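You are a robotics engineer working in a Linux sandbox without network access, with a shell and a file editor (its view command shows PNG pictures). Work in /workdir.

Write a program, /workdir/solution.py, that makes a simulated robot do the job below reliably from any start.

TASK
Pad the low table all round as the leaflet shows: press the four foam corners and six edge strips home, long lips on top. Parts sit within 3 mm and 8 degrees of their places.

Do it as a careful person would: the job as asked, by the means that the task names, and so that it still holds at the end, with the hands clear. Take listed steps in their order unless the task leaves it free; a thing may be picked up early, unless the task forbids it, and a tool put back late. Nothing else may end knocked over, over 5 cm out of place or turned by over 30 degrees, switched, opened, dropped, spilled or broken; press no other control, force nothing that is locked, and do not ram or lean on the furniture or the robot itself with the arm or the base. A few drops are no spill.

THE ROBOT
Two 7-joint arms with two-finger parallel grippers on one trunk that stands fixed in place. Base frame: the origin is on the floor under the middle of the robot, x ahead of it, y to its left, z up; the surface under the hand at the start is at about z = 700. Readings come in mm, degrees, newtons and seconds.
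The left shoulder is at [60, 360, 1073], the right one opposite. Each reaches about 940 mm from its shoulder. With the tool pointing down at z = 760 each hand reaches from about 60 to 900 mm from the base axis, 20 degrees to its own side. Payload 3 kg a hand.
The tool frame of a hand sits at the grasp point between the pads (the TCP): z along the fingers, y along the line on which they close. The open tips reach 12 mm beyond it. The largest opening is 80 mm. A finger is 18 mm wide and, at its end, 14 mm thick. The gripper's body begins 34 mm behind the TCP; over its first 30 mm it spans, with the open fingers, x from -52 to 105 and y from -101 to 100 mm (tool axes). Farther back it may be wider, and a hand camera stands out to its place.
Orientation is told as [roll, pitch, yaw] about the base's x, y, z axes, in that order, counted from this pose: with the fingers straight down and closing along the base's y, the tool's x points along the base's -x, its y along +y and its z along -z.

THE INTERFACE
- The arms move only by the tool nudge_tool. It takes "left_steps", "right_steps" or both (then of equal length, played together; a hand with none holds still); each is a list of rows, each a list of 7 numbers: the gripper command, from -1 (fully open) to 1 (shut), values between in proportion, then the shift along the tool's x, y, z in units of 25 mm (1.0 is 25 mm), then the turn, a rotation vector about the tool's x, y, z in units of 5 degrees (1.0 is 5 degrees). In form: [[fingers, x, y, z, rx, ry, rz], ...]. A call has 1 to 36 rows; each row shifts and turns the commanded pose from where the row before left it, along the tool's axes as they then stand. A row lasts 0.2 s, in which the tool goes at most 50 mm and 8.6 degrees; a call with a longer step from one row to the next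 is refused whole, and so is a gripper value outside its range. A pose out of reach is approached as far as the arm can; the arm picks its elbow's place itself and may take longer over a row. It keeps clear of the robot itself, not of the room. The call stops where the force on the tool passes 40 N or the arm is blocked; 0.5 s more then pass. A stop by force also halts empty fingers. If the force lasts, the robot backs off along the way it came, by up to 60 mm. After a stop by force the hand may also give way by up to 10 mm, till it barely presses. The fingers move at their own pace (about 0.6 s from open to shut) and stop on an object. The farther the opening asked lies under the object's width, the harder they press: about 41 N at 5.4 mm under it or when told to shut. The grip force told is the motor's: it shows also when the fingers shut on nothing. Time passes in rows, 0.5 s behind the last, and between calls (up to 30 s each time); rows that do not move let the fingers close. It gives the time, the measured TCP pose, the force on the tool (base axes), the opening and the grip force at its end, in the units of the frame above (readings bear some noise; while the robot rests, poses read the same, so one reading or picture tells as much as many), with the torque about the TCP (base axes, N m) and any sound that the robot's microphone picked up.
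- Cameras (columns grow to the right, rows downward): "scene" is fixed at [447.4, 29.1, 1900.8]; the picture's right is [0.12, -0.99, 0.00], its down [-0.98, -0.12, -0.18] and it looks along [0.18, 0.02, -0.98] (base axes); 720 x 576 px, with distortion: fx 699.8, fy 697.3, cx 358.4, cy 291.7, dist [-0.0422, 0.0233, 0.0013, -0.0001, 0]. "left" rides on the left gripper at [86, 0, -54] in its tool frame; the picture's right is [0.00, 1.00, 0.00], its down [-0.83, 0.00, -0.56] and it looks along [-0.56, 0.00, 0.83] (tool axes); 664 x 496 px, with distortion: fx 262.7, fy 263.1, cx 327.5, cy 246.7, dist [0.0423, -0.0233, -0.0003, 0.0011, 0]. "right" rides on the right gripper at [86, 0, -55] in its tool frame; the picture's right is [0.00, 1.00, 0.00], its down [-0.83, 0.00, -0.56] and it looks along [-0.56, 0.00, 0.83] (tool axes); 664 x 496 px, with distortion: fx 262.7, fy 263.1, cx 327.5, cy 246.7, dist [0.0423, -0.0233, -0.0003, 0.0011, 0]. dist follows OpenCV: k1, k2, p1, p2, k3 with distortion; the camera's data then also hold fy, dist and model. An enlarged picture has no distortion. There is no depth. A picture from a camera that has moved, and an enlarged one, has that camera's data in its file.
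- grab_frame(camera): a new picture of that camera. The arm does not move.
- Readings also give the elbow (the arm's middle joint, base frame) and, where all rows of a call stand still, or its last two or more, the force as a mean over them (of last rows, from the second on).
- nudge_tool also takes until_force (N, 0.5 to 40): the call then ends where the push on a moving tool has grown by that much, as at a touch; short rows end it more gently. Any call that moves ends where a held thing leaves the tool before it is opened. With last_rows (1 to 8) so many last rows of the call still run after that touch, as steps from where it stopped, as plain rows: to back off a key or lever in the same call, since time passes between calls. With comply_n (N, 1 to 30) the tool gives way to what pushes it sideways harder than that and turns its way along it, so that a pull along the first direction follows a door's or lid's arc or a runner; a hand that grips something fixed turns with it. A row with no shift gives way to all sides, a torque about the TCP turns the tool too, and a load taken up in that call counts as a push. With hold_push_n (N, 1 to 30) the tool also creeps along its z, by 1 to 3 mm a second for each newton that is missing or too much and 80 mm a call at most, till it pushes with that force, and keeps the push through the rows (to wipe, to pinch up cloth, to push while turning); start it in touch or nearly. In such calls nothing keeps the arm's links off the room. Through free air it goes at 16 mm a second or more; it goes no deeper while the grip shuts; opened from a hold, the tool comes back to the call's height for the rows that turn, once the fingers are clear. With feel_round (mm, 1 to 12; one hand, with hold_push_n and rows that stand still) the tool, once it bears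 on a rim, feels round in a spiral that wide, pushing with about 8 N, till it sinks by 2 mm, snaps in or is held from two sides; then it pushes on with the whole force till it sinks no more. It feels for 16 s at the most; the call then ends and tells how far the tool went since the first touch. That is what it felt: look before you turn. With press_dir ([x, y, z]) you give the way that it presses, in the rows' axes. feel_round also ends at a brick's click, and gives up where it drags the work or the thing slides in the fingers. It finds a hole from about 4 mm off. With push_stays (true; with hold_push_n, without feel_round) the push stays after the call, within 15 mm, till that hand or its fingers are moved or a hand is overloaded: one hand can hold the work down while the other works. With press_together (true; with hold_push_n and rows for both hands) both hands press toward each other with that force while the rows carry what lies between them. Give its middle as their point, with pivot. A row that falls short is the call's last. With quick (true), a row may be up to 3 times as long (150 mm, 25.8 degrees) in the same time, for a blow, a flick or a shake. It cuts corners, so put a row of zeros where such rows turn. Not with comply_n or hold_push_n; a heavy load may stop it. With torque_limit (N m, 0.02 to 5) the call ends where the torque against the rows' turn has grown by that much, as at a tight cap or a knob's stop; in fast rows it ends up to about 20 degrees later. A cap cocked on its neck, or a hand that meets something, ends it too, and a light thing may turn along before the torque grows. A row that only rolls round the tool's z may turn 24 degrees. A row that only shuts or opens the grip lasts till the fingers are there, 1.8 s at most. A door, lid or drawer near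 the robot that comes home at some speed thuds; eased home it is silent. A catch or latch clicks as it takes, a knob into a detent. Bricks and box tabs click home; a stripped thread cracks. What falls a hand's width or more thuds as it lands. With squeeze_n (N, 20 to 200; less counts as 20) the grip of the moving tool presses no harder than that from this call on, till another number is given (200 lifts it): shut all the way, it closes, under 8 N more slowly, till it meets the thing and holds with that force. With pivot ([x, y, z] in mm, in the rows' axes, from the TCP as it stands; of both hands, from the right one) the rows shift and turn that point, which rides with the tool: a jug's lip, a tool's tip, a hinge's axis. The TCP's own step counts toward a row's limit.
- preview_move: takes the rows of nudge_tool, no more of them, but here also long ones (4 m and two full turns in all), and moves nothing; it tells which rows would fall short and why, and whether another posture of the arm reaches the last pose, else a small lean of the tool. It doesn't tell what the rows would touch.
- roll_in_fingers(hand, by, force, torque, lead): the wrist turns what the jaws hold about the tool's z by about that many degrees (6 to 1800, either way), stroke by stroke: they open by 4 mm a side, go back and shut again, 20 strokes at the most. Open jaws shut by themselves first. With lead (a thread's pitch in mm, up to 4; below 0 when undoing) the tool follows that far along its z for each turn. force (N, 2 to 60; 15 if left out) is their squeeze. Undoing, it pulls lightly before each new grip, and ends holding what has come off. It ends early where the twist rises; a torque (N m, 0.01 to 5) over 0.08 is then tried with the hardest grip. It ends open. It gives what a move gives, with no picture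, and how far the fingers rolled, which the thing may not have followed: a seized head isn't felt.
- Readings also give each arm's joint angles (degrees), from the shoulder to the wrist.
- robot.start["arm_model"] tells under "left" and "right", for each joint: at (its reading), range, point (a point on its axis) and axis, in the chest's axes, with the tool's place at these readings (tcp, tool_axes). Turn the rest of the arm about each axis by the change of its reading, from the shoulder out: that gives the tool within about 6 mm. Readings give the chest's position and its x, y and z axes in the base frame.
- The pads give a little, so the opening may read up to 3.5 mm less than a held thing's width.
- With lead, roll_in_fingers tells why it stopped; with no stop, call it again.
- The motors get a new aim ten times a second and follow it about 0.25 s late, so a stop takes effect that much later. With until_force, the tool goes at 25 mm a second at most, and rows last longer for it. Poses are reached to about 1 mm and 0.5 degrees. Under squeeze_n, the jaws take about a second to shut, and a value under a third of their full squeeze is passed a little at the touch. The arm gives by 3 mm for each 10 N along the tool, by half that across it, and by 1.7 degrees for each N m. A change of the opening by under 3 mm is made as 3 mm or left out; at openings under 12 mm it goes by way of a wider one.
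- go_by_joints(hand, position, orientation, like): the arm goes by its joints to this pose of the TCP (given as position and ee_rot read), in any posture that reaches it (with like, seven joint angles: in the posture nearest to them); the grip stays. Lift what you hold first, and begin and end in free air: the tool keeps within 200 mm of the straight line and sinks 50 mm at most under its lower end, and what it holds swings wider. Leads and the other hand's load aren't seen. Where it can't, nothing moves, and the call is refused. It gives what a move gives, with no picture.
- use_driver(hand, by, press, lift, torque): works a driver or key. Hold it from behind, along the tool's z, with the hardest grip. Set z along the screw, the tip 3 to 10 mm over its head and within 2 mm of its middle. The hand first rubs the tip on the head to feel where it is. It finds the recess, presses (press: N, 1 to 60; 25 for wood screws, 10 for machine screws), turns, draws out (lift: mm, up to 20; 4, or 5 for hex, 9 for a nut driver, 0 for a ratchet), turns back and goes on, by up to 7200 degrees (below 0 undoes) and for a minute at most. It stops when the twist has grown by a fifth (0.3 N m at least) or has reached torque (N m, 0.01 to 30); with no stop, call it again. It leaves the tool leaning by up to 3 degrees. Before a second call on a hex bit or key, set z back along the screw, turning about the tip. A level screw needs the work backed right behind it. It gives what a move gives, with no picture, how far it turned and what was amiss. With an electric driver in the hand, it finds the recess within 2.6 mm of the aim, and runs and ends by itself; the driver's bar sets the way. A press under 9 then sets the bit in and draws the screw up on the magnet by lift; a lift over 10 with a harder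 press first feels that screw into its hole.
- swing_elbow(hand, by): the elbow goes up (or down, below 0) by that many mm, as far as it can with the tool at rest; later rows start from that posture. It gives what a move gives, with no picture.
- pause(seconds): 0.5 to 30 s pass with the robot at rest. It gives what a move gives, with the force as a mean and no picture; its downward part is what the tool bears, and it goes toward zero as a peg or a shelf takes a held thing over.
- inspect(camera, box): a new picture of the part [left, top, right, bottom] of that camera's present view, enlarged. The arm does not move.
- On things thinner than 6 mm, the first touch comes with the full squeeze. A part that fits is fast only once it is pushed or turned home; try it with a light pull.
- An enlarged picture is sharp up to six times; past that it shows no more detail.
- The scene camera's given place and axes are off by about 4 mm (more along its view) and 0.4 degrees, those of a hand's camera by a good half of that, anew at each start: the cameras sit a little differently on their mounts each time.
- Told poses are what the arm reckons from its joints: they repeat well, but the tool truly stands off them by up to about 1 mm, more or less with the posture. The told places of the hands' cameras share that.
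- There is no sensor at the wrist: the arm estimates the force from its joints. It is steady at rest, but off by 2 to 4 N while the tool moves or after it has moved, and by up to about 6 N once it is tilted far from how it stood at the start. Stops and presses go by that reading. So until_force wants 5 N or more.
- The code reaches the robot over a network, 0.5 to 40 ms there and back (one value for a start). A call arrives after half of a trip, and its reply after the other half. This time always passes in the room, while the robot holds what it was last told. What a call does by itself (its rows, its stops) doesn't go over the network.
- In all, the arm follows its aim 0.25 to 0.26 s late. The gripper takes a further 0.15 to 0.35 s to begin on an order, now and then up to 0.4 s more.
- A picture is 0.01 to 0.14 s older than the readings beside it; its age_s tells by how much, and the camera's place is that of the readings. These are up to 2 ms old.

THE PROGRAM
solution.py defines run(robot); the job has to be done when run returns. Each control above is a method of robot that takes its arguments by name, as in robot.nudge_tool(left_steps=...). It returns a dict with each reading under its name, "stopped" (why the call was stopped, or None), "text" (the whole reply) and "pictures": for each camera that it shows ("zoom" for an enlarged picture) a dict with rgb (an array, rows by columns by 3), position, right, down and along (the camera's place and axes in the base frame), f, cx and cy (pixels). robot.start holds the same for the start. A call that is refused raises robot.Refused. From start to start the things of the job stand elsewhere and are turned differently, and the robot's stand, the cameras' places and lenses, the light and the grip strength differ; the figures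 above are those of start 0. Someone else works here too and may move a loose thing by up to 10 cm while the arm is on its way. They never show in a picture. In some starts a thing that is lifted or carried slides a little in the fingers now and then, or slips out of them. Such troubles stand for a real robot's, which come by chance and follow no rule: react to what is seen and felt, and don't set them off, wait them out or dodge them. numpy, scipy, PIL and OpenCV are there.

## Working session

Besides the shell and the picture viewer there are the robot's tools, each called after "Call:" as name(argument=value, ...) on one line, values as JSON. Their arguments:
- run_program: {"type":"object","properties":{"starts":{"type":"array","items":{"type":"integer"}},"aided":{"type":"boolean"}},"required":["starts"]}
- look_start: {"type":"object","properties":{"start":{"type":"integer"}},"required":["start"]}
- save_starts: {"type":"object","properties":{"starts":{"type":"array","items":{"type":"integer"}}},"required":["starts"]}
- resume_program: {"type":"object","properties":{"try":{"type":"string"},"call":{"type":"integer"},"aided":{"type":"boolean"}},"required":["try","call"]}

Start 0 reads:
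time: 0.0
left_position: [572.0, 151.3, 1179.7]
left_ee_rot: [0.0, 0.0, 0.0]
left_ft_force: [0.0, 0.0, 0.0]
left_ft_torque: [0.0, 0.0, 0.0]
left_opening: 80.0
left_gripper_force: 0.2
left_joint angles: [16.8, -2.0, 5.3, 104.8, 0.2, 77.1, 22.0]
left_elbow: [126.0, 332.1, 1391.9]
right_position: [499.3, -229.2, 1181.2]
right_ee_rot: [0.0, 0.0, 0.0]
right_ft_force: [0.0, 0.0, 0.0]
right_ft_torque: [0.0, 0.0, 0.0]
right_opening: 80.0
right_gripper_force: 0.1
right_joint angles: [6.3, -18.8, 8.9, 122.2, 2.9, 76.4, 14.0]
right_elbow: [33.9, -350.1, 1397.9]
chest position: [0.0, 0.0, 1072.9]
chest axes: [[1.0, -0.0002, 0.0], [0.0002, 1.0, 0.0], [0.0, 0.0, 1.0]]
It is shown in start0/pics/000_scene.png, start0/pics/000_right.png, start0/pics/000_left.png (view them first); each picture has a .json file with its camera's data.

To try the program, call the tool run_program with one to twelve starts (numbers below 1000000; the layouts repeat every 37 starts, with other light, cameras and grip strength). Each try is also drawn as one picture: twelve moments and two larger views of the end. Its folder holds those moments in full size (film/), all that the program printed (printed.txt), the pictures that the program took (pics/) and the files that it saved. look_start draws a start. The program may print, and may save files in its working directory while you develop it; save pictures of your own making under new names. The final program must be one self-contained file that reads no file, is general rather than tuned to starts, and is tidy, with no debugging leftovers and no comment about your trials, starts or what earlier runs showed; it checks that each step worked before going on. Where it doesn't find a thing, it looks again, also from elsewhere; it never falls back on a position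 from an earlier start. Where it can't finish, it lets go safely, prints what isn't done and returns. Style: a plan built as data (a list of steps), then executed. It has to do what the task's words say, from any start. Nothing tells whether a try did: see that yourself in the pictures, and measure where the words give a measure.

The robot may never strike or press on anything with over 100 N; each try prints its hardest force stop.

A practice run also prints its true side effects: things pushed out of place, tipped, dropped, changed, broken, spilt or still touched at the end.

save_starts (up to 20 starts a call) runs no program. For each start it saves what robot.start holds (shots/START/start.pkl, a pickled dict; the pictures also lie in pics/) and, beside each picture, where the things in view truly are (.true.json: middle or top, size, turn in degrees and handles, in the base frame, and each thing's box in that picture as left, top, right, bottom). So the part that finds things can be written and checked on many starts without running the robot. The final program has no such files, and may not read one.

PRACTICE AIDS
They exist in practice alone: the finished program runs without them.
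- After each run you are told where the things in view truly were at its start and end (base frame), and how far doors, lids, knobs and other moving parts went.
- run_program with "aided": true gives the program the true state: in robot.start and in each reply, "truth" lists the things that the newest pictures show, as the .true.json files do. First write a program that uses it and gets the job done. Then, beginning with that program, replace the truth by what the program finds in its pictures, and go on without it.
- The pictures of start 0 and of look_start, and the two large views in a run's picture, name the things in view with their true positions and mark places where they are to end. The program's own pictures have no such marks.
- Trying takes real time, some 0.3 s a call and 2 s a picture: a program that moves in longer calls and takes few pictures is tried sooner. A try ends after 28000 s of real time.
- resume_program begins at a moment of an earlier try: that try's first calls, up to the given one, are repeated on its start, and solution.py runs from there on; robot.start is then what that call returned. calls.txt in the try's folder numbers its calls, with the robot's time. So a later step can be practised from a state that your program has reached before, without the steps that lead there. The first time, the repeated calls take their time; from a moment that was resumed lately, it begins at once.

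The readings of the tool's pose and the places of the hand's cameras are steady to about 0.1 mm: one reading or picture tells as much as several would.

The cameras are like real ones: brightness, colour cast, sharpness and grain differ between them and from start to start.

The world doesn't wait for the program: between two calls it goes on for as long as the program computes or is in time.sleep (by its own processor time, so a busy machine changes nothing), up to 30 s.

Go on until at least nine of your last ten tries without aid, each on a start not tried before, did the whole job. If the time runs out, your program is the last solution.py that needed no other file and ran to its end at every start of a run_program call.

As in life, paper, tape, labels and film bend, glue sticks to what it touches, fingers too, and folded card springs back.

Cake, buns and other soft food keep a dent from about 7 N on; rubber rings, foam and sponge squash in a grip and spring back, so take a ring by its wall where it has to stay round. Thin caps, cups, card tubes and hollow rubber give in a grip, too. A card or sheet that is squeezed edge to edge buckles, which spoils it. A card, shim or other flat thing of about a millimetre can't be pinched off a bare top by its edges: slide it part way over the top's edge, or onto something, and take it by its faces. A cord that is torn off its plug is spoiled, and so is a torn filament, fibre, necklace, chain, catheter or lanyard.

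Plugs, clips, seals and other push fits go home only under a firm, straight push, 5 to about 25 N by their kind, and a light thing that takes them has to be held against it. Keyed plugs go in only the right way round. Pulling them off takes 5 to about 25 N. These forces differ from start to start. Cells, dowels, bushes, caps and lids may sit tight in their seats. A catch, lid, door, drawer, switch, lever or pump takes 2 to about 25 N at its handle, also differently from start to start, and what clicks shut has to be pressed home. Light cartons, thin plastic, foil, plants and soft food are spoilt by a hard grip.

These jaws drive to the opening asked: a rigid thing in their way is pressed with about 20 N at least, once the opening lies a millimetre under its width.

```bash
cd /workdir; ls -laR . | head -50; cat start0/pics/*.json; nproc; free -g; python3 -c "import cv2, scipy, numpy; print(cv2.__version__, scipy.__version__, numpy.__version__)"
```

```text
.:
total 16
drwxr-xr-x  4 agent agent 4096 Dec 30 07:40 .
drwxr-xr-x 22 root  root  4096 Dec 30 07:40 ..
drwxr-xr-x  2 agent agent 4096 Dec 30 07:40 pics
drwxr-xr-x  3 agent agent 4096 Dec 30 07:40 start0

./pics:
total 8
drwxr-xr-x 2 agent agent 4096 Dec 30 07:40 .
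drwxr-xr-x 4 agent agent 4096 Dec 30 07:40 ..

./start0:
total 12
drwxr-xr-x 3 agent agent 4096 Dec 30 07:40 .
drwxr-xr-x 4 agent agent 4096 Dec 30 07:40 ..
drwxr-xr-x 2 agent agent 4096 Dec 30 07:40 pics

./start0/pics:
total 1404
drwxr-xr-x 2 agent agent   4096 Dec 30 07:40 .
drwxr-xr-x 3 agent agent   4096 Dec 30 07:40 ..
-rw-r--r-- 1 agent agent    272 Jan  1  1970 000_left.json
-rw-r--r-- 1 agent agent 471886 Jan  1  1970 000_left.png
-rw-r--r-- 1 agent agent    274 Jan  1  1970 000_right.json
-rw-r--r-- 1 agent agent 363079 Jan  1  1970 000_right.png
-rw-r--r-- 1 agent agent    274 Jan  1  1970 000_scene.json
-rw-r--r-- 1 agent agent 576451 Jan  1  1970 000_scene.png
{"position": [487.1, 151.3, 1234.2], "right": [0.0001, 1.0, 0.0005], "down": [0.8274, -0.0003, 0.5617], "along": [0.5617, 0.0004, -0.8274], "f": 262.7, "cx": 327.5, "cy": 246.7, "fy": 263.1, "dist": [0.0423, -0.0233, -0.0003, 0.0011, 0], "model": "radial", "age_s": 0.109}{"position": [413.8, -229.7, 1236.4], "right": [-0.0002, 1.0, 0.0007], "down": [0.8277, -0.0002, 0.5613], "along": [0.5613, 0.0008, -0.8277], "f": 262.7, "cx": 327.5, "cy": 246.7, "fy": 263.1, "dist": [0.0423, -0.0233, -0.0003, 0.0011, 0], "model": "radial", "age_s": 0.098}{"position": [447.4, 29.1, 1900.8], "right": [0.1204, -0.9927, 0.0], "down": [-0.9762, -0.1184, -0.1815], "along": [0.1802, 0.0219, -0.9834], "f": 699.8, "cx": 358.4, "cy": 291.7, "fy": 697.3, "dist": [-0.0422, 0.0233, 0.0013, -0.0001, 0], "model": "radial", "age_s": 0.105}2
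               total        used        free      shared  buff/cache   available
Mem:               3           0           3           0           0           3
Swap:              0           0           0
4.12.0 1.16.1 2.3.5
```

View /workdir/start0/pics/000_scene.png

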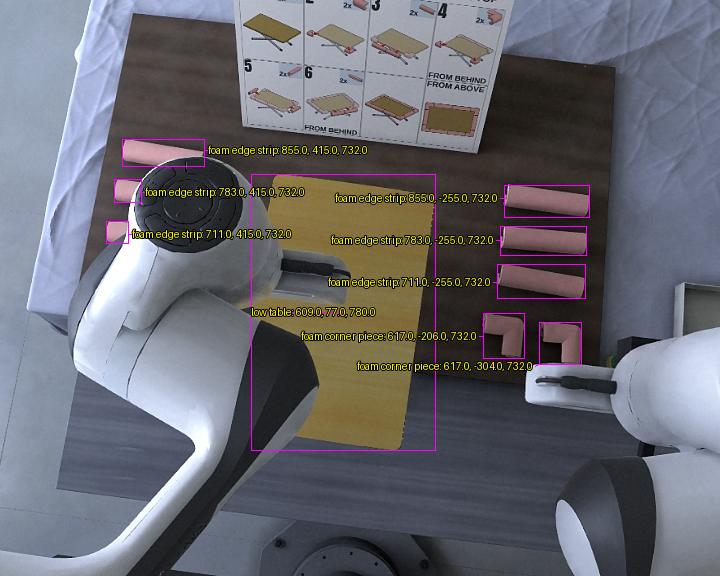

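View /workdir/start0/pics/000_left.png

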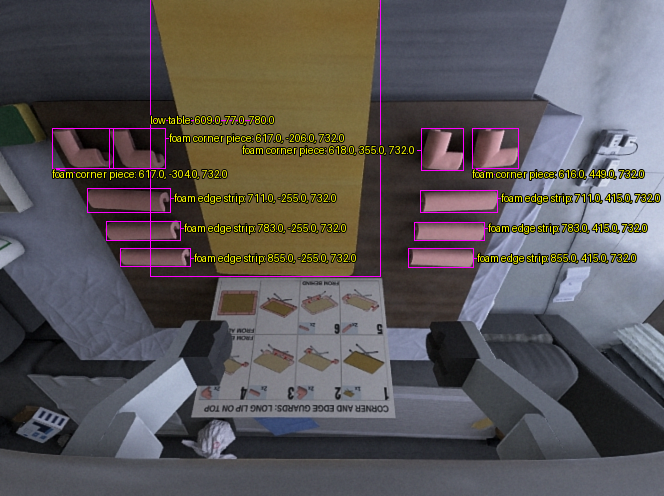

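View /workdir/start0/pics/000_right.png

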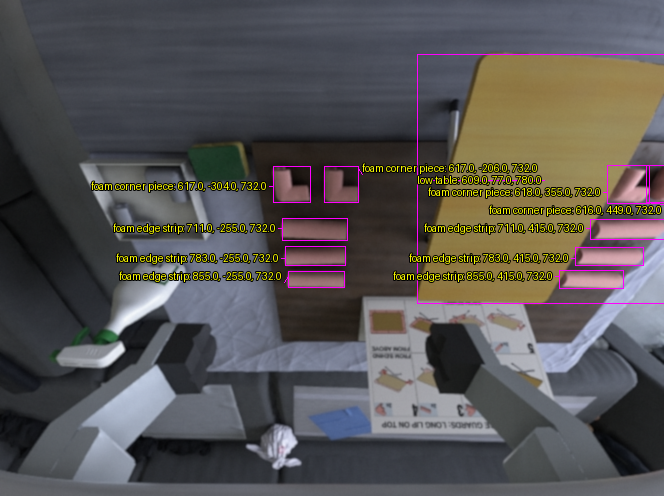

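Call:
save_starts(starts=[0,1,2,3,4,5,6,7,8,9,10,11,12,13,14,15,16,17,18,19])

```text
shots/0: start.pkl, pics/000_scene.true.json, pics/000_right.true.json, pics/000_left.true.json
shots/1: start.pkl, pics/000_scene.true.json, pics/000_right.true.json, pics/000_left.true.json
shots/2: start.pkl, pics/000_scene.true.json, pics/000_right.true.json, pics/000_left.true.json
shots/3: start.pkl, pics/000_scene.true.json, pics/000_right.true.json, pics/000_left.true.json
shots/4: start.pkl, pics/000_scene.true.json, pics/000_right.true.json, pics/000_left.true.json
shots/5: start.pkl, pics/000_scene.true.json, pics/000_right.true.json, pics/000_left.true.json
shots/6: start.pkl, pics/000_scene.true.json, pics/000_right.true.json, pics/000_left.true.json
shots/7: start.pkl, pics/000_scene.true.json, pics/000_right.true.json, pics/000_left.true.json
shots/8: start.pkl, pics/000_scene.true.json, pics/000_right.true.json, pics/000_left.true.json
shots/9: start.pkl, pics/000_scene.true.json, pics/000_right.true.json, pics/000_left.true.json
shots/10: start.pkl, pics/000_scene.true.json, pics/000_right.true.json, pics/000_left.true.json
shots/11: start.pkl, pics/000_scene.true.json, pics/000_right.true.json, pics/000_left.true.json
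shots/12: start.pkl, pics/000_scene.true.json, pics/000_right.true.json, pics/000_left.true.json
shots/13: start.pkl, pics/000_scene.true.json, pics/000_right.true.json, pics/000_left.true.json
shots/14: start.pkl, pics/000_scene.true.json, pics/000_right.true.json, pics/000_left.true.json
shots/15: start.pkl, pics/000_scene.true.json, pics/000_right.true.json, pics/000_left.true.json
shots/16: start.pkl, pics/000_scene.true.json, pics/000_right.true.json, pics/000_left.true.json
shots/17: start.pkl, pics/000_scene.true.json, pics/000_right.true.json, pics/000_left.true.json
shots/18: start.pkl, pics/000_scene.true.json, pics/000_right.true.json, pics/000_left.true.json
shots/19: start.pkl, pics/000_scene.true.json, pics/000_right.true.json, pics/000_left.true.json
```

```bash
cd /workdir; ls shots shots/0 shots/0/pics; cat shots/0/pics/*scene*.true.json; python3 -c "
import pickle
d=pickle.load(open('shots/0/start.pkl','rb'))
for k,v in d.items():
    if k!='pictures': print(k, v)
print({k:{a:(b if a!='rgb' else b.shape) for a,b in v.items()} for k,v in d['pictures'].items()})
"
```

```text
shots:
0
1
10
11
12
13
14
15
16
17
18
19
2
3
4
5
6
7
8
9

shots/0:
pics
start.pkl

shots/0/pics:
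000_left.json
000_left.png
000_left.true.json
000_right.json
000_right.png
000_right.true.json
000_scene.json
000_scene.png
000_scene.true.json
{"time_s": 0.0, "things": [{"name": "low table", "centre": [609.0, 77.0, 780.0], "size": [384.0, 243.0, 146.0], "yaw": -1.0, "tilt": 3, "foot_top_z": [697.0, 864.0], "box": [251, 174, 435, 450]}, {"name": "foam corner piece", "centre": [618.0, 355.0, 732.0], "size": [93.0, 34.0, 66.0], "yaw": 41.0, "tilt": 90, "foot_top_z": [715.0, 749.0]}, {"name": "foam corner piece", "centre": [617.0, -206.0, 732.0], "size": [93.0, 34.0, 66.0], "yaw": 44.0, "tilt": 90, "foot_top_z": [715.0, 749.0], "box": [483, 313, 524, 358]}, {"name": "foam corner piece", "centre": [617.0, -304.0, 732.0], "size": [93.0, 34.0, 66.0], "yaw": 47.0, "tilt": 90, "foot_top_z": [715.0, 749.0], "box": [539, 322, 581, 364]}, {"name": "foam corner piece", "centre": [616.0, 449.0, 732.0], "size": [93.0, 34.0, 66.0], "yaw": 50.0, "tilt": 90, "foot_top_z": [715.0, 749.0]}, {"name": "foam edge strip", "centre": [711.0, 415.0, 732.0], "size": [139.0, 34.0, 34.0], "yaw": -88.0, "tilt": 90, "foot_top_z": [715.0, 749.0], "box": [106, 221, 128, 243]}, {"name": "foam edge strip", "centre": [711.0, -255.0, 732.0], "size": [139.0, 34.0, 34.0], "yaw": -93.0, "tilt": 90, "foot_top_z": [715.0, 749.0], "box": [497, 264, 585, 298]}, {"name": "foam edge strip", "centre": [783.0, 415.0, 732.0], "size": [139.0, 34.0, 34.0], "yaw": -91.0, "tilt": 90, "foot_top_z": [715.0, 749.0], "box": [114, 179, 141, 202]}, {"name": "foam edge strip", "centre": [783.0, -255.0, 732.0], "size": [139.0, 34.0, 34.0], "yaw": -88.0, "tilt": 90, "foot_top_z": [715.0, 749.0], "box": [500, 226, 586, 255]}, {"name": "foam edge strip", "centre": [855.0, 415.0, 732.0], "size": [139.0, 34.0, 34.0], "yaw": -93.0, "tilt":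 90, "foot_top_z": [715.0, 749.0], "box": [122, 139, 204, 166]}, {"name": "foam edge strip", "centre": [855.0, -255.0, 732.0], "size": [139.0, 34.0, 34.0], "yaw": -91.0, "tilt": 90, "foot_top_z": [715.0, 749.0], "box": [504, 185, 589, 217]}]}stopped None
text time: 0.0
left_position: [572.0, 151.3, 1179.7]
left_ee_rot: [0.0, 0.0, 0.0]
left_ft_force: [0.0, 0.0, 0.0]
left_ft_torque: [0.0, 0.0, 0.0]
left_opening: 80.0
left_gripper_force: 0.2
left_joint angles: [16.8, -2.0, 5.3, 104.8, 0.2, 77.1, 22.0]
left_elbow: [126.0, 332.1, 1391.9]
right_position: [499.3, -229.2, 1181.2]
right_ee_rot: [0.0, 0.0, 0.0]
right_ft_force: [0.0, 0.0, 0.0]
right_ft_torque: [0.0, 0.0, 0.0]
right_opening: 80.0
right_gripper_force: 0.1
right_joint angles: [6.3, -18.8, 8.9, 122.2, 2.9, 76.4, 14.0]
right_elbow: [33.9, -350.1, 1397.9]
chest position: [0.0, 0.0, 1072.9]
chest axes: [[1.0, -0.0002, 0.0], [0.0002, 1.0, 0.0], [0.0, 0.0, 1.0]]
time 0.0
left_position [572.0, 151.3, 1179.7]
left_ee_rot [0.0, 0.0, 0.0]
left_ft_force [0.0, 0.0, 0.0]
left_ft_torque [0.0, 0.0, 0.0]
left_opening 80.0
left_gripper_force 0.2
left_joint angles [16.8, -2.0, 5.3, 104.8, 0.2, 77.1, 22.0]
left_elbow [126.0, 332.1, 1391.9]
right_position [499.3, -229.2, 1181.2]
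right_ee_rot [0.0, 0.0, 0.0]
right_ft_force [0.0, 0.0, 0.0]
right_ft_torque [0.0, 0.0, 0.0]
right_opening 80.0
right_gripper_force 0.1
right_joint angles [6.3, -18.8, 8.9, 122.2, 2.9, 76.4, 14.0]
right_elbow [33.9, -350.1, 1397.9]
chest position [0.0, 0.0, 1072.9]
chest axes [[1.0, -0.0002, 0.0], [0.0002, 1.0, 0.0], [0.0, 0.0, 1.0]]
arm_model {'left': {'at': [16.8, -1.96, 5.27, 104.79, 0.2, 77.12, 22.04], 'range': [[-164.0, 164.0], [-99.0, 99.0], [-164.0, 164.0], [6.0, 174.0], [-164.0, 164.0], [-33.0, 179.0], [-209.0, 119.0]], 'point': [[60.0, 360.0, 0.0], [60.0, 360.0, 0.0], [49.7, 363.1, 315.8], [126.1, 332.1, 318.6], [490.1, 184.6, 313.7], [490.1, 184.6, 313.7], [571.7, 151.6, 206.8]], 'axis': [[0.0, 0.0, -1.0], [0.2891, 0.9573, 0.0], [0.0327, -0.0099, -0.9994], [0.3756, 0.9268, 0.0031], [-0.9039, 0.3656, 0.2222], [0.3749, 0.9271, -0.0003], [-0.0005, 0.0005, 1.0]], 'slides': [False, False, False, False, False, False, False], 'tcp': [571.7, 151.5, 106.8], 'tool_axes': [[-1.0, -0.0003, -0.0005], [-0.0003, 1.0, -0.0005], [0.0005, -0.0005, -1.0]]}, 'right': {'at': [6.28, -18.78, 8.94, 122.18, 2.94, 76.42, 14.03], 'range': [[-164.0, 164.0], [-99.0, 99.0], [-164.0, 164.0], [6.0, 174.0], [-164.0, 164.0], [-33.0, 179.0], [-209.0, 119.0]], 'point': [[60.0, -360.0, 0.0], [60.0, -360.0, 0.0], [-41.1, -371.1, 299.2], [34.2, -349.9, 325.4], [414.0, -250.5, 315.2], [414.0, -250.5, 315.2], [499.4, -229.1, 208.2]], 'axis': [[0.0, 0.0, 1.0], [-0.1094, 0.994, 0.0], [-0.3199, -0.0352, 0.9468], [-0.2543, 0.9658, -0.05], [0.9429, 0.2361, -0.2351], [-0.2429, 0.9701, -0.0001], [-0.0002, -0.0001, -1.0]], 'slides': [False, False, False, False, False, False, False], 'tcp': [499.3, -229.1, 108.2], 'tool_axes': [[-1.0, -0.0006, 0.0002], [-0.0006, 1.0, -0.0001], [-0.0002, -0.0001, -1.0]]}}
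{'scene': {'position': array([ 447.4,   29.1, 1900.8]), 'right': array([ 0.1204, -0.9927,  0.    ]), 'down': array([-0.9762, -0.1184, -0.1815]), 'along': array([ 0.1802,  0.0219, -0.9834]), 'f': 699.8, 'cx': 358.4, 'cy': 291.7, 'fy': 697.3, 'dist': array([-0.0422,  0.0233,  0.0013, -0.0001,  0.    ]), 'model': 'radial', 'age_s': 0.105, 'rgb': (576, 720, 3)}, 'right': {'position': array([ 413.8, -229.7, 1236.4]), 'right': array([-2.e-04,  1.e+00,  7.e-04]), 'down': array([ 8.277e-01, -2.000e-04,  5.613e-01]), 'along': array([ 5.613e-01,  8.000e-04, -8.277e-01]), 'f': 262.7, 'cx': 327.5, 'cy': 246.7, 'fy': 263.1, 'dist': array([ 0.0423, -0.0233, -0.0003,  0.0011,  0.    ]), 'model': 'radial', 'age_s': 0.098, 'rgb': (496, 664, 3)}, 'left': {'position': array([ 487.1,  151.3, 1234.2]), 'right': array([1.e-04, 1.e+00, 5.e-04]), 'down': array([ 8.274e-01, -3.000e-04,  5.617e-01]), 'along': array([ 5.617e-01,  4.000e-04, -8.274e-01]), 'f': 262.7, 'cx': 327.5, 'cy': 246.7, 'fy': 263.1, 'dist': array([ 0.0423, -0.0233, -0.0003,  0.0011,  0.    ]), 'model': 'radial', 'age_s': 0.109, 'rgb': (496, 664, 3)}}
```

Call:
save_starts(starts=[20,21,22,23,24,25,26,27,28,29,30,31,32,33,34,35,36])

```text
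shots/20: start.pkl, pics/000_scene.true.json, pics/000_right.true.json, pics/000_left.true.json
shots/21: start.pkl, pics/000_scene.true.json, pics/000_right.true.json, pics/000_left.true.json
shots/22: start.pkl, pics/000_scene.true.json, pics/000_right.true.json, pics/000_left.true.json
shots/23: start.pkl, pics/000_scene.true.json, pics/000_right.true.json, pics/000_left.true.json
shots/24: start.pkl, pics/000_scene.true.json, pics/000_right.true.json, pics/000_left.true.json
shots/25: start.pkl, pics/000_scene.true.json, pics/000_right.true.json, pics/000_left.true.json
shots/26: start.pkl, pics/000_scene.true.json, pics/000_right.true.json, pics/000_left.true.json
shots/27: start.pkl, pics/000_scene.true.json, pics/000_right.true.json, pics/000_left.true.json
shots/28: start.pkl, pics/000_scene.true.json, pics/000_right.true.json, pics/000_left.true.json
shots/29: start.pkl, pics/000_scene.true.json, pics/000_right.true.json, pics/000_left.true.json
shots/30: start.pkl, pics/000_scene.true.json, pics/000_right.true.json, pics/000_left.true.json
shots/31: start.pkl, pics/000_scene.true.json, pics/000_right.true.json, pics/000_left.true.json
shots/32: start.pkl, pics/000_scene.true.json, pics/000_right.true.json, pics/000_left.true.json
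shots/33: start.pkl, pics/000_scene.true.json, pics/000_right.true.json, pics/000_left.true.json
shots/34: start.pkl, pics/000_scene.true.json, pics/000_right.true.json, pics/000_left.true.json
shots/35: start.pkl, pics/000_scene.true.json, pics/000_right.true.json, pics/000_left.true.json
shots/36: start.pkl, pics/000_scene.true.json, pics/000_right.true.json, pics/000_left.true.json
```

```bash
cd /workdir; cat > tools.py <<'EOF'
import cv2, numpy as np
def sheet(files, out, cols=3, scale=1.0):
    ims=[cv2.imread(f) if isinstance(f,str) else f for f in files]
    ims=[cv2.resize(i,None,fx=scale,fy=scale,interpolation=cv2.INTER_AREA if scale<1 else cv2.INTER_CUBIC) for i in ims]
    h=max(i.shape[0] for i in ims); w=max(i.shape[1] for i in ims)
    rows=(len(ims)+cols-1)//cols
    S=np.zeros((rows*h,cols*w,3),np.uint8)
    for k,i in enumerate(ims):
        S[(k//cols)*h:(k//cols)*h+i.shape[0],(k%cols)*w:(k%cols)*w+i.shape[1]]=i
    cv2.imwrite(out,S)
EOF
python3 -c "
from tools import *
sheet([f'shots/{i}/pics/000_scene.png' for i in range(12)],'pics/s1.png',4,0.65)
import json
for i in range(37):
    th={}
    for c in ['scene','left','right']:
        for t in json.load(open(f'shots/{i}/pics/000_{c}.true.json'))['things']:
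            th[(t['name'],tuple(t['centre']))]=t
    tb=[t for t in th.values() if t['name']=='low table'][0]
    s=[t for t in th.values() if 'strip' in t['name']]
    c=[t for t in th.values() if 'corner' in t['name']]
    print(i,tb['centre'],tb['size'],tb['yaw'],tb['tilt'],tb['foot_top_z'],len(s),set(tuple(t['size']) for t in s),len(c),set(tuple(t['size']) for t in c),s[0]['foot_top_z'], set(t['name'] for t in th.values())-{'low table','foam corner piece','foam edge strip'})
"
```

```text
0 [609.0, 77.0, 780.0] [384.0, 243.0, 146.0] -1.0 3 [697.0, 864.0] 6 {(139.0, 34.0, 34.0)} 4 {(93.0, 34.0, 66.0)} [715.0, 749.0] set()
1 [583.0, 67.0, 782.0] [384.0, 243.0, 146.0] 8.0 3 [696.0, 867.0] 6 {(139.0, 34.0, 34.0)} 4 {(93.0, 34.0, 66.0)} [715.0, 749.0] set()
2 [678.0, 41.0, 788.0] [384.0, 243.0, 146.0] 91.0 0 [715.0, 861.0] 6 {(139.0, 34.0, 34.0)} 4 {(93.0, 34.0, 66.0)} [715.0, 749.0] set()
3 [652.0, 85.0, 780.0] [384.0, 243.0, 146.0] -175.0 3 [697.0, 864.0] 6 {(139.0, 34.0, 34.0)} 4 {(93.0, 34.0, 66.0)} [715.0, 749.0] set()
4 [546.0, 28.0, 780.0] [384.0, 243.0, 146.0] 170.0 3 [697.0, 864.0] 6 {(139.0, 34.0, 34.0)} 4 {(93.0, 34.0, 66.0)} [715.0, 749.0] {'sponge'}
5 [660.0, 80.0, 788.0] [384.0, 243.0, 146.0] -90.0 0 [715.0, 861.0] 6 {(139.0, 34.0, 34.0)} 4 {(93.0, 34.0, 66.0)} [715.0, 749.0] {'sponge'}
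6 [560.0, -14.0, 780.0] [384.0, 243.0, 146.0] 4.0 3 [697.0, 864.0] 6 {(139.0, 34.0, 34.0)} 4 {(93.0, 34.0, 66.0)} [715.0, 749.0] set()
7 [609.0, -53.0, 780.0] [384.0, 243.0, 146.0] -18.0 3 [697.0, 864.0] 6 {(139.0, 34.0, 34.0)} 4 {(93.0, 34.0, 66.0)} [715.0, 749.0] set()
8 [607.0, -32.0, 787.0] [384.0, 243.0, 146.0] 94.0 0 [714.0, 861.0] 6 {(139.0, 34.0, 34.0)} 4 {(93.0, 34.0, 66.0)} [715.0, 749.0] {'sponge'}
9 [617.0, 47.0, 788.0] [384.0, 243.0, 146.0] -173.0 0 [715.0, 861.0] 6 {(139.0, 34.0, 34.0)} 4 {(93.0, 34.0, 66.0)} [715.0, 749.0] {'sponge'}
10 [650.0, 153.0, 780.0] [384.0, 243.0, 146.0] -8.0 3 [697.0, 864.0] 6 {(139.0, 34.0, 34.0)} 4 {(93.0, 34.0, 66.0)} [715.0, 749.0] set()
11 [557.0, 68.0, 780.0] [384.0, 243.0, 146.0] -173.0 3 [697.0, 864.0] 6 {(139.0, 34.0, 34.0)} 4 {(93.0, 34.0, 66.0)} [715.0, 749.0] set()
12 [605.0, 126.0, 787.0] [384.0, 243.0, 146.0] -9.0 5 [696.0, 877.0] 6 {(139.0, 34.0, 34.0)} 4 {(93.0, 34.0, 66.0)} [715.0, 749.0] set()
13 [577.0, 43.0, 780.0] [384.0, 243.0, 146.0] 171.0 3 [697.0, 864.0] 6 {(139.0, 34.0, 34.0)} 4 {(93.0, 34.0, 66.0)} [715.0, 749.0] {'sponge'}
14 [710.0, -20.0, 788.0] [384.0, 243.0, 146.0] -90.0 0 [715.0, 861.0] 6 {(139.0, 34.0, 34.0)} 4 {(93.0, 34.0, 66.0)} [715.0, 749.0] set()
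15 [637.0, -66.0, 780.0] [384.0, 243.0, 146.0] -180.0 3 [697.0, 864.0] 6 {(139.0, 34.0, 34.0)} 4 {(93.0, 34.0, 66.0)} [715.0, 749.0] set()
16 [560.0, 87.0, 780.0] [384.0, 243.0, 146.0] -16.0 3 [697.0, 864.0] 6 {(139.0, 34.0, 34.0)} 4 {(93.0, 34.0, 66.0)} [715.0, 749.0] set()
17 [637.0, 66.0, 780.0] [384.0, 243.0, 146.0] -171.0 3 [697.0, 864.0] 6 {(139.0, 34.0, 34.0)} 5 {(93.0, 34.0, 66.0)} [715.0, 749.0] {'spare corner guard', 'sponge'}
18 [594.0, 46.0, 787.0] [384.0, 243.0, 146.0] 14.0 6 [694.0, 880.0] 6 {(139.0, 34.0, 34.0)} 4 {(93.0, 34.0, 66.0)} [715.0, 749.0] set()
19 [556.0, 26.0, 780.0] [384.0, 243.0, 146.0] 160.0 3 [697.0, 864.0] 6 {(139.0, 34.0, 34.0)} 4 {(93.0, 34.0, 66.0)} [715.0, 749.0] set()
20 [688.0, 24.0, 788.0] [384.0, 243.0, 146.0] 98.0 0 [715.0, 861.0] 6 {(139.0, 34.0, 34.0)} 4 {(93.0, 34.0, 66.0)} [715.0, 749.0] {'sponge'}
21 [606.0, 1.0, 780.0] [384.0, 243.0, 146.0] 179.0 3 [697.0, 864.0] 6 {(139.0, 34.0, 34.0)} 4 {(93.0, 34.0, 66.0)} [715.0, 749.0] {'sponge'}
22 [547.0, 56.0, 780.0] [384.0, 243.0, 146.0] 18.0 3 [697.0, 864.0] 6 {(139.0, 34.0, 34.0)} 4 {(93.0, 34.0, 66.0)} [715.0, 749.0] set()
23 [660.0, 30.0, 788.0] [384.0, 243.0, 146.0] -90.0 0 [715.0, 861.0] 6 {(139.0, 34.0, 34.0)} 4 {(93.0, 34.0, 66.0)} [715.0, 749.0] set()
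24 [652.0, 20.0, 788.0] [384.0, 243.0, 146.0] -168.0 0 [715.0, 861.0] 6 {(139.0, 34.0, 34.0)} 4 {(93.0, 34.0, 66.0)} [715.0, 749.0] {'sponge'}
25 [661.0, 76.0, 788.0] [384.0, 243.0, 146.0] 150.0 0 [715.0, 861.0] 6 {(139.0, 34.0, 34.0)} 4 {(93.0, 34.0, 66.0)} [715.0, 749.0] set()
26 [532.0, 159.0, 780.0] [384.0, 243.0, 146.0] -179.0 3 [697.0, 864.0] 6 {(139.0, 34.0, 34.0)} 4 {(93.0, 34.0, 66.0)} [715.0, 749.0] {'sponge'}
27 [626.0, 193.0, 780.0] [384.0, 243.0, 146.0] -5.0 3 [697.0, 864.0] 6 {(139.0, 34.0, 34.0)} 4 {(93.0, 34.0, 66.0)} [715.0, 749.0] {'sponge'}
28 [570.0, 72.0, 781.0] [384.0, 243.0, 146.0] 85.0 6 [694.0, 868.0] 6 {(139.0, 34.0, 34.0)} 4 {(93.0, 34.0, 66.0)} [715.0, 749.0] {'sponge'}
29 [608.0, 128.0, 788.0] [384.0, 243.0, 146.0] -92.0 0 [715.0, 861.0] 6 {(139.0, 34.0, 34.0)} 4 {(93.0, 34.0, 66.0)} [715.0, 749.0] set()
30 [669.0, 262.0, 788.0] [384.0, 243.0, 146.0] -179.0 0 [715.0, 861.0] 6 {(139.0, 34.0, 34.0)} 4 {(93.0, 34.0, 66.0)} [715.0, 749.0] set()
31 [655.0, 149.0, 788.0] [384.0, 243.0, 146.0] -168.0 0 [715.0, 861.0] 6 {(139.0, 34.0, 34.0)} 4 {(93.0, 34.0, 66.0)} [715.0, 749.0] set()
32 [692.0, 174.0, 788.0] [384.0, 243.0, 146.0] -11.0 0 [715.0, 861.0] 6 {(139.0, 34.0, 34.0)} 4 {(93.0, 34.0, 66.0)} [715.0, 749.0] set()
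33 [629.0, -70.0, 788.0] [384.0, 243.0, 146.0] 174.0 0 [715.0, 861.0] 6 {(139.0, 34.0, 34.0)} 4 {(93.0, 34.0, 66.0)} [715.0, 749.0] {'sponge'}
34 [668.0, 37.0, 788.0] [384.0, 243.0, 146.0] -3.0 0 [715.0, 861.0] 6 {(139.0, 34.0, 34.0)} 4 {(93.0, 34.0, 66.0)} [715.0, 749.0] set()
35 [710.0, 80.0, 788.0] [384.0, 243.0, 146.0] -90.0 0 [715.0, 861.0] 6 {(139.0, 34.0, 34.0)} 5 {(93.0, 34.0, 66.0)} [715.0, 749.0] {'spare corner guard', 'sponge'}
36 [710.0, 80.0, 788.0] [384.0, 243.0, 146.0] -90.0 0 [715.0, 861.0] 6 {(139.0, 34.0, 34.0)} 4 {(93.0, 34.0, 66.0)} [715.0, 749.0] {'sponge'}
```

View /workdir/pics/s1.png

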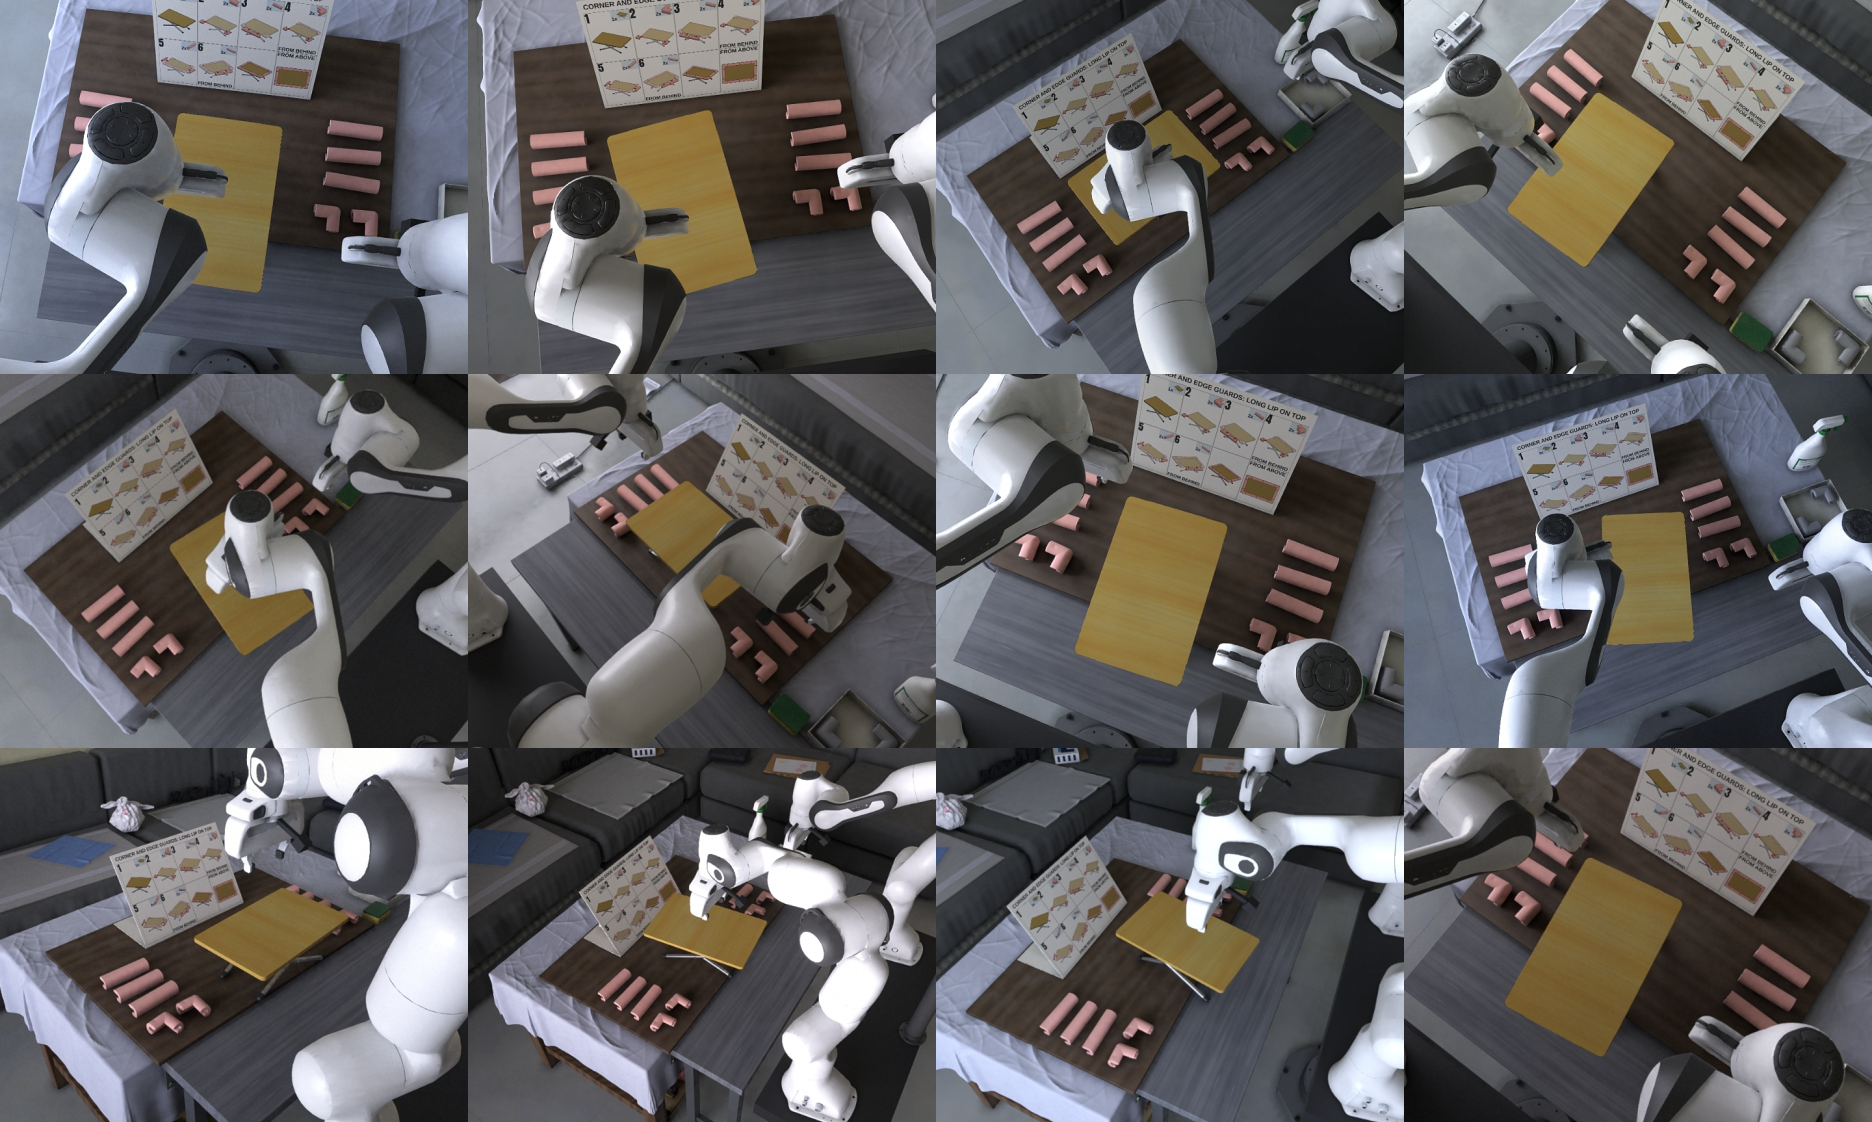

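```bash
cd /workdir; python3 -c "
from tools import *
sheet([f'shots/{i}/pics/000_scene.png' for i in range(12,24)],'pics/s2.png',4,0.65)
sheet([f'shots/{i}/pics/000_scene.png' for i in range(24,36)],'pics/s3.png',4,0.65)
import pickle, numpy as np
for i in range(37):
    d=pickle.load(open(f'shots/{i}/start.pkl','rb'))
    m=d['arm_model']
    p=d['pictures']
    print(i,d['left_position'],d['left_ee_rot'],d['right_position'],d['right_ee_rot'],d['chest position'],m['left']['point'][0],m['right']['point'][0],m['left']['axis'][0],np.round(p['scene']['position']),p['scene']['f'],p['scene']['rgb'].shape,p['left']['f'],p['left']['rgb'].shape,p['left'].get('model'),p['scene'].get('model'))
"
```

```text
0 [572.0, 151.3, 1179.7] [0.0, 0.0, 0.0] [499.3, -229.2, 1181.2] [0.0, 0.0, 0.0] [0.0, 0.0, 1072.9] [60.0, 360.0, 0.0] [60.0, -360.0, 0.0] [0.0, 0.0, -1.0] [ 447.   29. 1901.] 699.8 (576, 720, 3) 262.7 (496, 664, 3) radial radial
1 [494.2, 153.2, 1126.3] [0.0, 0.0, 0.0] [534.3, -294.5, 1125.8] [0.0, 0.0, 0.0] [-0.1, 0.2, 1073.0] [60.0, 360.0, 0.0] [60.0, -360.0, 0.0] [0.0, 0.0, -1.0] [ 400.   43. 1899.] 718.8 (576, 720, 3) 262.7 (496, 664, 3) radial radial
2 [561.2, 138.3, 1129.4] [0.0, 0.0, 0.0] [547.4, -403.6, 1169.9] [0.0, 0.0, 0.0] [-0.2, 0.0, 1073.1] [60.0, 360.0, 0.0] [60.0, -360.0, 0.0] [0.0, 0.0, -1.0] [ 208.  320. 2175.] 738.9 (576, 720, 3) 262.7 (496, 664, 3) radial radial
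3 [573.0, 161.9, 1088.3] [0.0, 0.0, 0.0] [456.7, -311.2, 1120.3] [0.0, 0.0, 0.0] [-0.2, -0.1, 1072.9] [60.0, 360.0, 0.0] [60.0, -360.0, 0.0] [0.0, 0.0, -1.0] [ 492. -192. 1878.] 645.2 (576, 720, 3) 262.7 (496, 664, 3) radial radial
4 [477.8, 84.7, 1174.3] [0.0, 0.0, 0.1] [509.6, -299.4, 1083.2] [0.0, 0.0, 0.0] [-0.0, -0.0, 1072.8] [60.0, 360.0, 0.0] [60.0, -360.0, 0.0] [0.0, 0.0, -1.0] [ 231.  375. 2176.] 738.9 (576, 720, 3) 262.7 (496, 664, 3) radial radial
5 [584.5, 237.6, 1171.4] [0.0, -0.1, 0.0] [558.3, -316.8, 1147.3] [0.0, 0.0, 0.0] [-0.1, 0.0, 1073.0] [60.0, 360.0, 0.0] [60.0, -360.0, 0.0] [0.0, 0.0, -1.0] [ 114. -528. 2016.] 738.9 (576, 720, 3) 262.7 (496, 664, 3) radial radial
6 [648.7, 149.2, 1176.7] [0.0, 0.0, 0.1] [436.7, -278.7, 1126.8] [0.0, 0.0, 0.0] [-0.1, 0.1, 1073.1] [60.0, 360.0, 0.0] [60.0, -360.0, 0.0] [0.0, 0.0, -1.0] [ 374. -127. 1891.] 711.7 (576, 720, 3) 262.7 (496, 664, 3) radial radial
7 [611.0, 143.1, 1091.5] [0.0, -0.1, 0.0] [394.4, -342.1, 1184.4] [0.0, 0.0, -0.1] [-0.1, 0.0, 1072.9] [60.0, 360.0, 0.0] [60.0, -360.0, 0.0] [0.0, 0.0, -1.0] [ 242.  134. 2198.] 738.9 (576, 720, 3) 262.7 (496, 664, 3) radial radial
8 [496.1, 139.8, 1159.7] [0.0, 0.0, 0.0] [474.3, -339.8, 1092.3] [0.0, 0.0, 0.0] [0.1, -0.1, 1073.1] [60.0, 360.0, 0.0] [60.0, -360.0, 0.0] [0.0, 0.0, -1.0] [-128.  821. 1594.] 738.9 (576, 720, 3) 262.7 (496, 664, 3) radial radial
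9 [514.8, 163.4, 1103.2] [0.0, 0.0, 0.0] [438.0, -288.3, 1082.1] [0.0, 0.0, 0.0] [-0.1, 0.0, 1073.0] [60.0, 360.0, 0.0] [60.0, -360.0, 0.0] [0.0, 0.0, -1.0] [ -52. 1104. 2112.] 738.9 (576, 720, 3) 262.7 (496, 664, 3) radial radial
10 [525.4, 315.8, 1131.2] [0.0, 0.1, -0.1] [595.8, -212.0, 1160.9] [0.0, 0.0, 0.0] [-0.1, 0.0, 1073.1] [60.0, 360.0, 0.0] [60.0, -360.0, 0.0] [0.0, 0.0, -1.0] [ 276. 1050. 1844.] 676.7 (576, 720, 3) 262.7 (496, 664, 3) radial radial
11 [648.3, 237.5, 1099.0] [0.0, 0.0, 0.0] [496.1, -290.9, 1140.5] [0.0, 0.0, 0.0] [0.1, -0.2, 1073.0] [60.0, 360.0, 0.0] [60.0, -360.0, 0.0] [0.0, 0.0, -1.0] [ 401. -160. 1885.] 737.9 (576, 720, 3) 262.7 (496, 664, 3) radial radial
12 [550.1, 237.8, 1150.7] [0.0, 0.0, 0.0] [519.9, -201.3, 1150.4] [0.0, 0.0, 0.0] [-0.0, 0.1, 1073.1] [60.0, 360.0, 0.0] [60.0, -360.0, 0.0] [0.0, 0.0, -1.0] [ 372.  177. 1891.] 695.1 (576, 720, 3) 262.7 (496, 664, 3) radial radial
13 [508.0, 116.9, 1122.0] [0.0, 0.0, 0.0] [580.7, -318.7, 1113.2] [0.0, 0.0, 0.1] [-0.0, -0.0, 1073.0] [60.0, 360.0, 0.0] [60.0, -360.0, 0.0] [0.0, 0.0, -1.0] [ 408.  -44. 1899.] 669.3 (576, 720, 3) 262.7 (496, 664, 3) radial radial
14 [520.2, 142.5, 1099.2] [0.0, 0.0, 0.0] [477.5, -300.7, 1107.2] [0.0, -0.1, 0.0] [-0.0, 0.1, 1072.9] [60.0, 360.0, 0.0] [60.0, -360.0, 0.0] [0.0, 0.0, -1.0] [ 407. -229. 1866.] 738.9 (576, 720, 3) 262.7 (496, 664, 3) radial radial
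15 [615.1, 124.9, 1122.5] [0.0, 0.0, -0.1] [529.0, -331.7, 1157.8] [-0.2, -0.2, 0.3] [0.2, 0.1, 1072.9] [60.0, 360.0, 0.0] [60.0, -360.0, 0.0] [0.0, 0.0, -1.0] [ 460. -239. 1877.] 737.4 (576, 720, 3) 262.7 (496, 664, 3) radial radial
16 [583.9, 214.8, 1188.8] [0.1, 0.0, -0.1] [523.4, -336.8, 1188.3] [0.0, 0.0, 0.0] [-0.0, 0.0, 1072.8] [60.0, 360.0, 0.0] [60.0, -360.0, 0.0] [0.0, 0.0, -1.0] [ 272. -136. 1840.] 629.0 (576, 720, 3) 262.7 (496, 664, 3) radial radial
17 [511.1, 231.8, 1139.6] [0.0, 0.0, 0.0] [639.4, -247.4, 1086.9] [0.0, 0.0, 0.0] [0.0, -0.1, 1073.1] [60.0, 360.0, 0.0] [60.0, -360.0, 0.0] [0.0, 0.0, -1.0] [ 200.   28. 2182.] 738.9 (576, 720, 3) 262.7 (496, 664, 3) radial radial
18 [611.6, 219.3, 1137.1] [0.0, 0.1, 0.0] [554.4, -340.4, 1166.8] [0.0, 0.0, 0.0] [0.1, -0.1, 1072.9] [60.0, 360.0, 0.0] [60.0, -360.0, 0.0] [0.0, 0.0, -1.0] [ 404.  -65. 1890.] 600.7 (576, 720, 3) 262.7 (496, 664, 3) radial radial
19 [543.1, 137.3, 1097.8] [0.0, 0.0, 0.0] [543.6, -272.4, 1120.1] [-0.1, 0.1, 0.1] [0.1, -0.5, 1073.0] [60.0, 360.0, 0.0] [60.0, -360.0, 0.0] [0.0, 0.0, -1.0] [ 415.  281. 1870.] 551.2 (576, 720, 3) 262.7 (496, 664, 3) radial radial
20 [636.6, 171.9, 1119.3] [0.0, 0.0, 0.0] [564.3, -310.4, 1091.5] [0.0, 0.1, -0.1] [0.2, 0.0, 1073.0] [60.0, 360.0, 0.0] [60.0, -360.0, 0.0] [0.0, 0.0, -1.0] [ 477. -201. 1867.] 738.9 (576, 720, 3) 262.7 (496, 664, 3) radial radial
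21 [521.8, 102.5, 1144.2] [0.0, 0.0, 0.0] [544.6, -324.9, 1104.3] [0.0, 0.0, 0.0] [-0.2, 0.1, 1073.0] [60.0, 360.0, 0.0] [60.0, -360.0, 0.0] [0.0, 0.0, -1.0] [ 464.  -40. 1906.] 705.6 (576, 720, 3) 262.7 (496, 664, 3) radial radial
22 [506.1, 143.6, 1172.5] [0.0, 0.0, 0.0] [549.6, -361.5, 1150.7] [0.0, 0.0, 0.0] [0.1, -0.1, 1073.2] [60.0, 360.0, 0.0] [60.0, -360.0, 0.0] [0.0, 0.0, -1.0] [ 322. -262. 1842.] 623.4 (576, 720, 3) 262.7 (496, 664, 3) radial radial
23 [583.9, 182.1, 1145.2] [0.0, 0.0, 0.0] [546.0, -291.4, 1183.8] [0.0, 0.0, 0.0] [-0.0, -0.0, 1073.0] [60.0, 360.0, 0.0] [60.0, -360.0, 0.0] [0.0, 0.0, -1.0] [ 413. -103. 1893.] 665.3 (576, 720, 3) 262.7 (496, 664, 3) radial radial
24 [417.9, 579.8, 1126.9] [0.0, 0.0, 0.0] [558.9, -316.0, 1086.1] [0.0, 0.0, 0.0] [-0.1, 0.1, 1073.1] [60.0, 360.0, 0.0] [60.0, -360.0, 0.0] [0.0, 0.0, -1.0] [ 231.  302. 2270.] 738.9 (576, 720, 3) 262.7 (496, 664, 3) radial radial
25 [559.3, 222.9, 1086.0] [0.0, -0.1, 0.0] [557.4, -260.9, 1155.6] [0.0, 0.0, 0.0] [0.1, 0.2, 1073.2] [60.0, 360.0, 0.0] [60.0, -360.0, 0.0] [0.0, 0.0, -1.0] [ 449. -173. 1866.] 738.9 (576, 720, 3) 262.7 (496, 664, 3) radial radial
26 [556.3, 144.3, 1106.5] [0.0, 0.0, -0.1] [579.2, -225.7, 1082.4] [0.0, 0.0, 0.0] [0.1, 0.0, 1073.1] [60.0, 360.0, 0.0] [60.0, -360.0, 0.0] [0.0, 0.0, -1.0] [ 363.  356. 1860.] 571.2 (576, 720, 3) 262.7 (496, 664, 3) radial radial
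27 [553.7, 196.4, 1183.8] [0.0, -0.1, -0.1] [546.1, -177.7, 1094.7] [0.0, 0.0, 0.0] [0.1, 0.1, 1073.0] [60.0, 360.0, 0.0] [60.0, -360.0, 0.0] [0.0, 0.0, -1.0] [ 405.  900. 1464.] 555.6 (576, 720, 3) 262.7 (496, 664, 3) radial radial
28 [534.7, 149.2, 1125.1] [0.0, 0.0, -0.1] [507.8, -269.2, 1115.5] [-0.3, 0.1, 0.1] [0.1, 0.1, 1073.1] [60.0, 360.0, 0.0] [60.0, -360.0, 0.0] [0.0, 0.0, -1.0] [ 304.  311. 2213.] 738.9 (576, 720, 3) 262.7 (496, 664, 3) radial radial
29 [519.0, 175.5, 1084.1] [-0.1, -0.1, 0.2] [566.5, -206.4, 1147.9] [0.0, 0.0, 0.0] [-0.2, 0.1, 1073.1] [60.0, 360.0, 0.0] [60.0, -360.0, 0.0] [0.0, 0.0, -1.0] [ 148.  147. 2190.] 738.9 (576, 720, 3) 262.7 (496, 664, 3) radial radial
30 [572.5, 288.0, 1126.7] [0.1, 0.1, 0.1] [568.9, -161.9, 1187.8] [0.0, 0.0, 0.0] [0.1, -0.1, 1072.8] [60.0, 360.0, 0.0] [60.0, -360.0, 0.0] [0.0, 0.0, -1.0] [ 240.  475. 2167.] 738.9 (576, 720, 3) 262.7 (496, 664, 3) radial radial
31 [506.1, 197.0, 1141.8] [0.0, 0.0, 0.0] [563.4, -189.8, 1169.2] [0.0, 0.0, 0.0] [-0.1, -0.0, 1073.0] [60.0, 360.0, 0.0] [60.0, -360.0, 0.0] [0.0, 0.0, -1.0] [ 317.  847. 1491.] 551.2 (576, 720, 3) 262.7 (496, 664, 3) radial radial
32 [534.5, 225.2, 1117.3] [0.0, 0.0, 0.0] [636.0, -191.1, 1171.8] [0.0, 0.0, 0.0] [0.1, 0.1, 1073.1] [60.0, 360.0, 0.0] [60.0, -360.0, 0.0] [0.0, 0.0, -1.0] [ 160.   32. 2167.] 738.9 (576, 720, 3) 262.7 (496, 664, 3) radial radial
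33 [428.5, 561.0, 1118.2] [0.0, 0.0, -0.1] [548.2, -355.8, 1096.1] [0.0, 0.0, -0.1] [-0.1, 0.2, 1072.9] [60.0, 360.0, 0.0] [60.0, -360.0, 0.0] [0.0, 0.0, -1.0] [ 358.  627. 1769.] 648.8 (576, 720, 3) 262.7 (496, 664, 3) radial radial
34 [566.7, 234.2, 1188.3] [0.0, 0.0, 0.0] [469.7, -256.2, 1166.1] [0.2, 0.1, 0.0] [-0.1, -0.2, 1072.9] [60.0, 360.0, 0.0] [60.0, -360.0, 0.0] [0.0, 0.0, -1.0] [ 418. -162. 1868.] 738.9 (576, 720, 3) 262.7 (496, 664, 3) radial radial
35 [597.5, 236.3, 1185.2] [0.0, 0.0, -0.1] [615.1, -287.3, 1088.8] [0.0, 0.1, -0.1] [-0.1, 0.3, 1072.8] [60.0, 360.0, 0.0] [60.0, -360.0, 0.0] [0.0, 0.0, -1.0] [ 398. -117. 1866.] 614.0 (576, 720, 3) 262.7 (496, 664, 3) radial radial
36 [579.6, 256.0, 1134.9] [0.0, 0.0, 0.0] [586.7, -322.9, 1122.4] [-0.1, -0.1, 0.0] [0.0, 0.0, 1073.1] [60.0, 360.0, 0.0] [60.0, -360.0, 0.0] [0.0, 0.0, -1.0] [4.350e+02 1.000e+00 1.892e+03] 694.0 (576, 720, 3) 262.7 (496, 664, 3) radial radial
```

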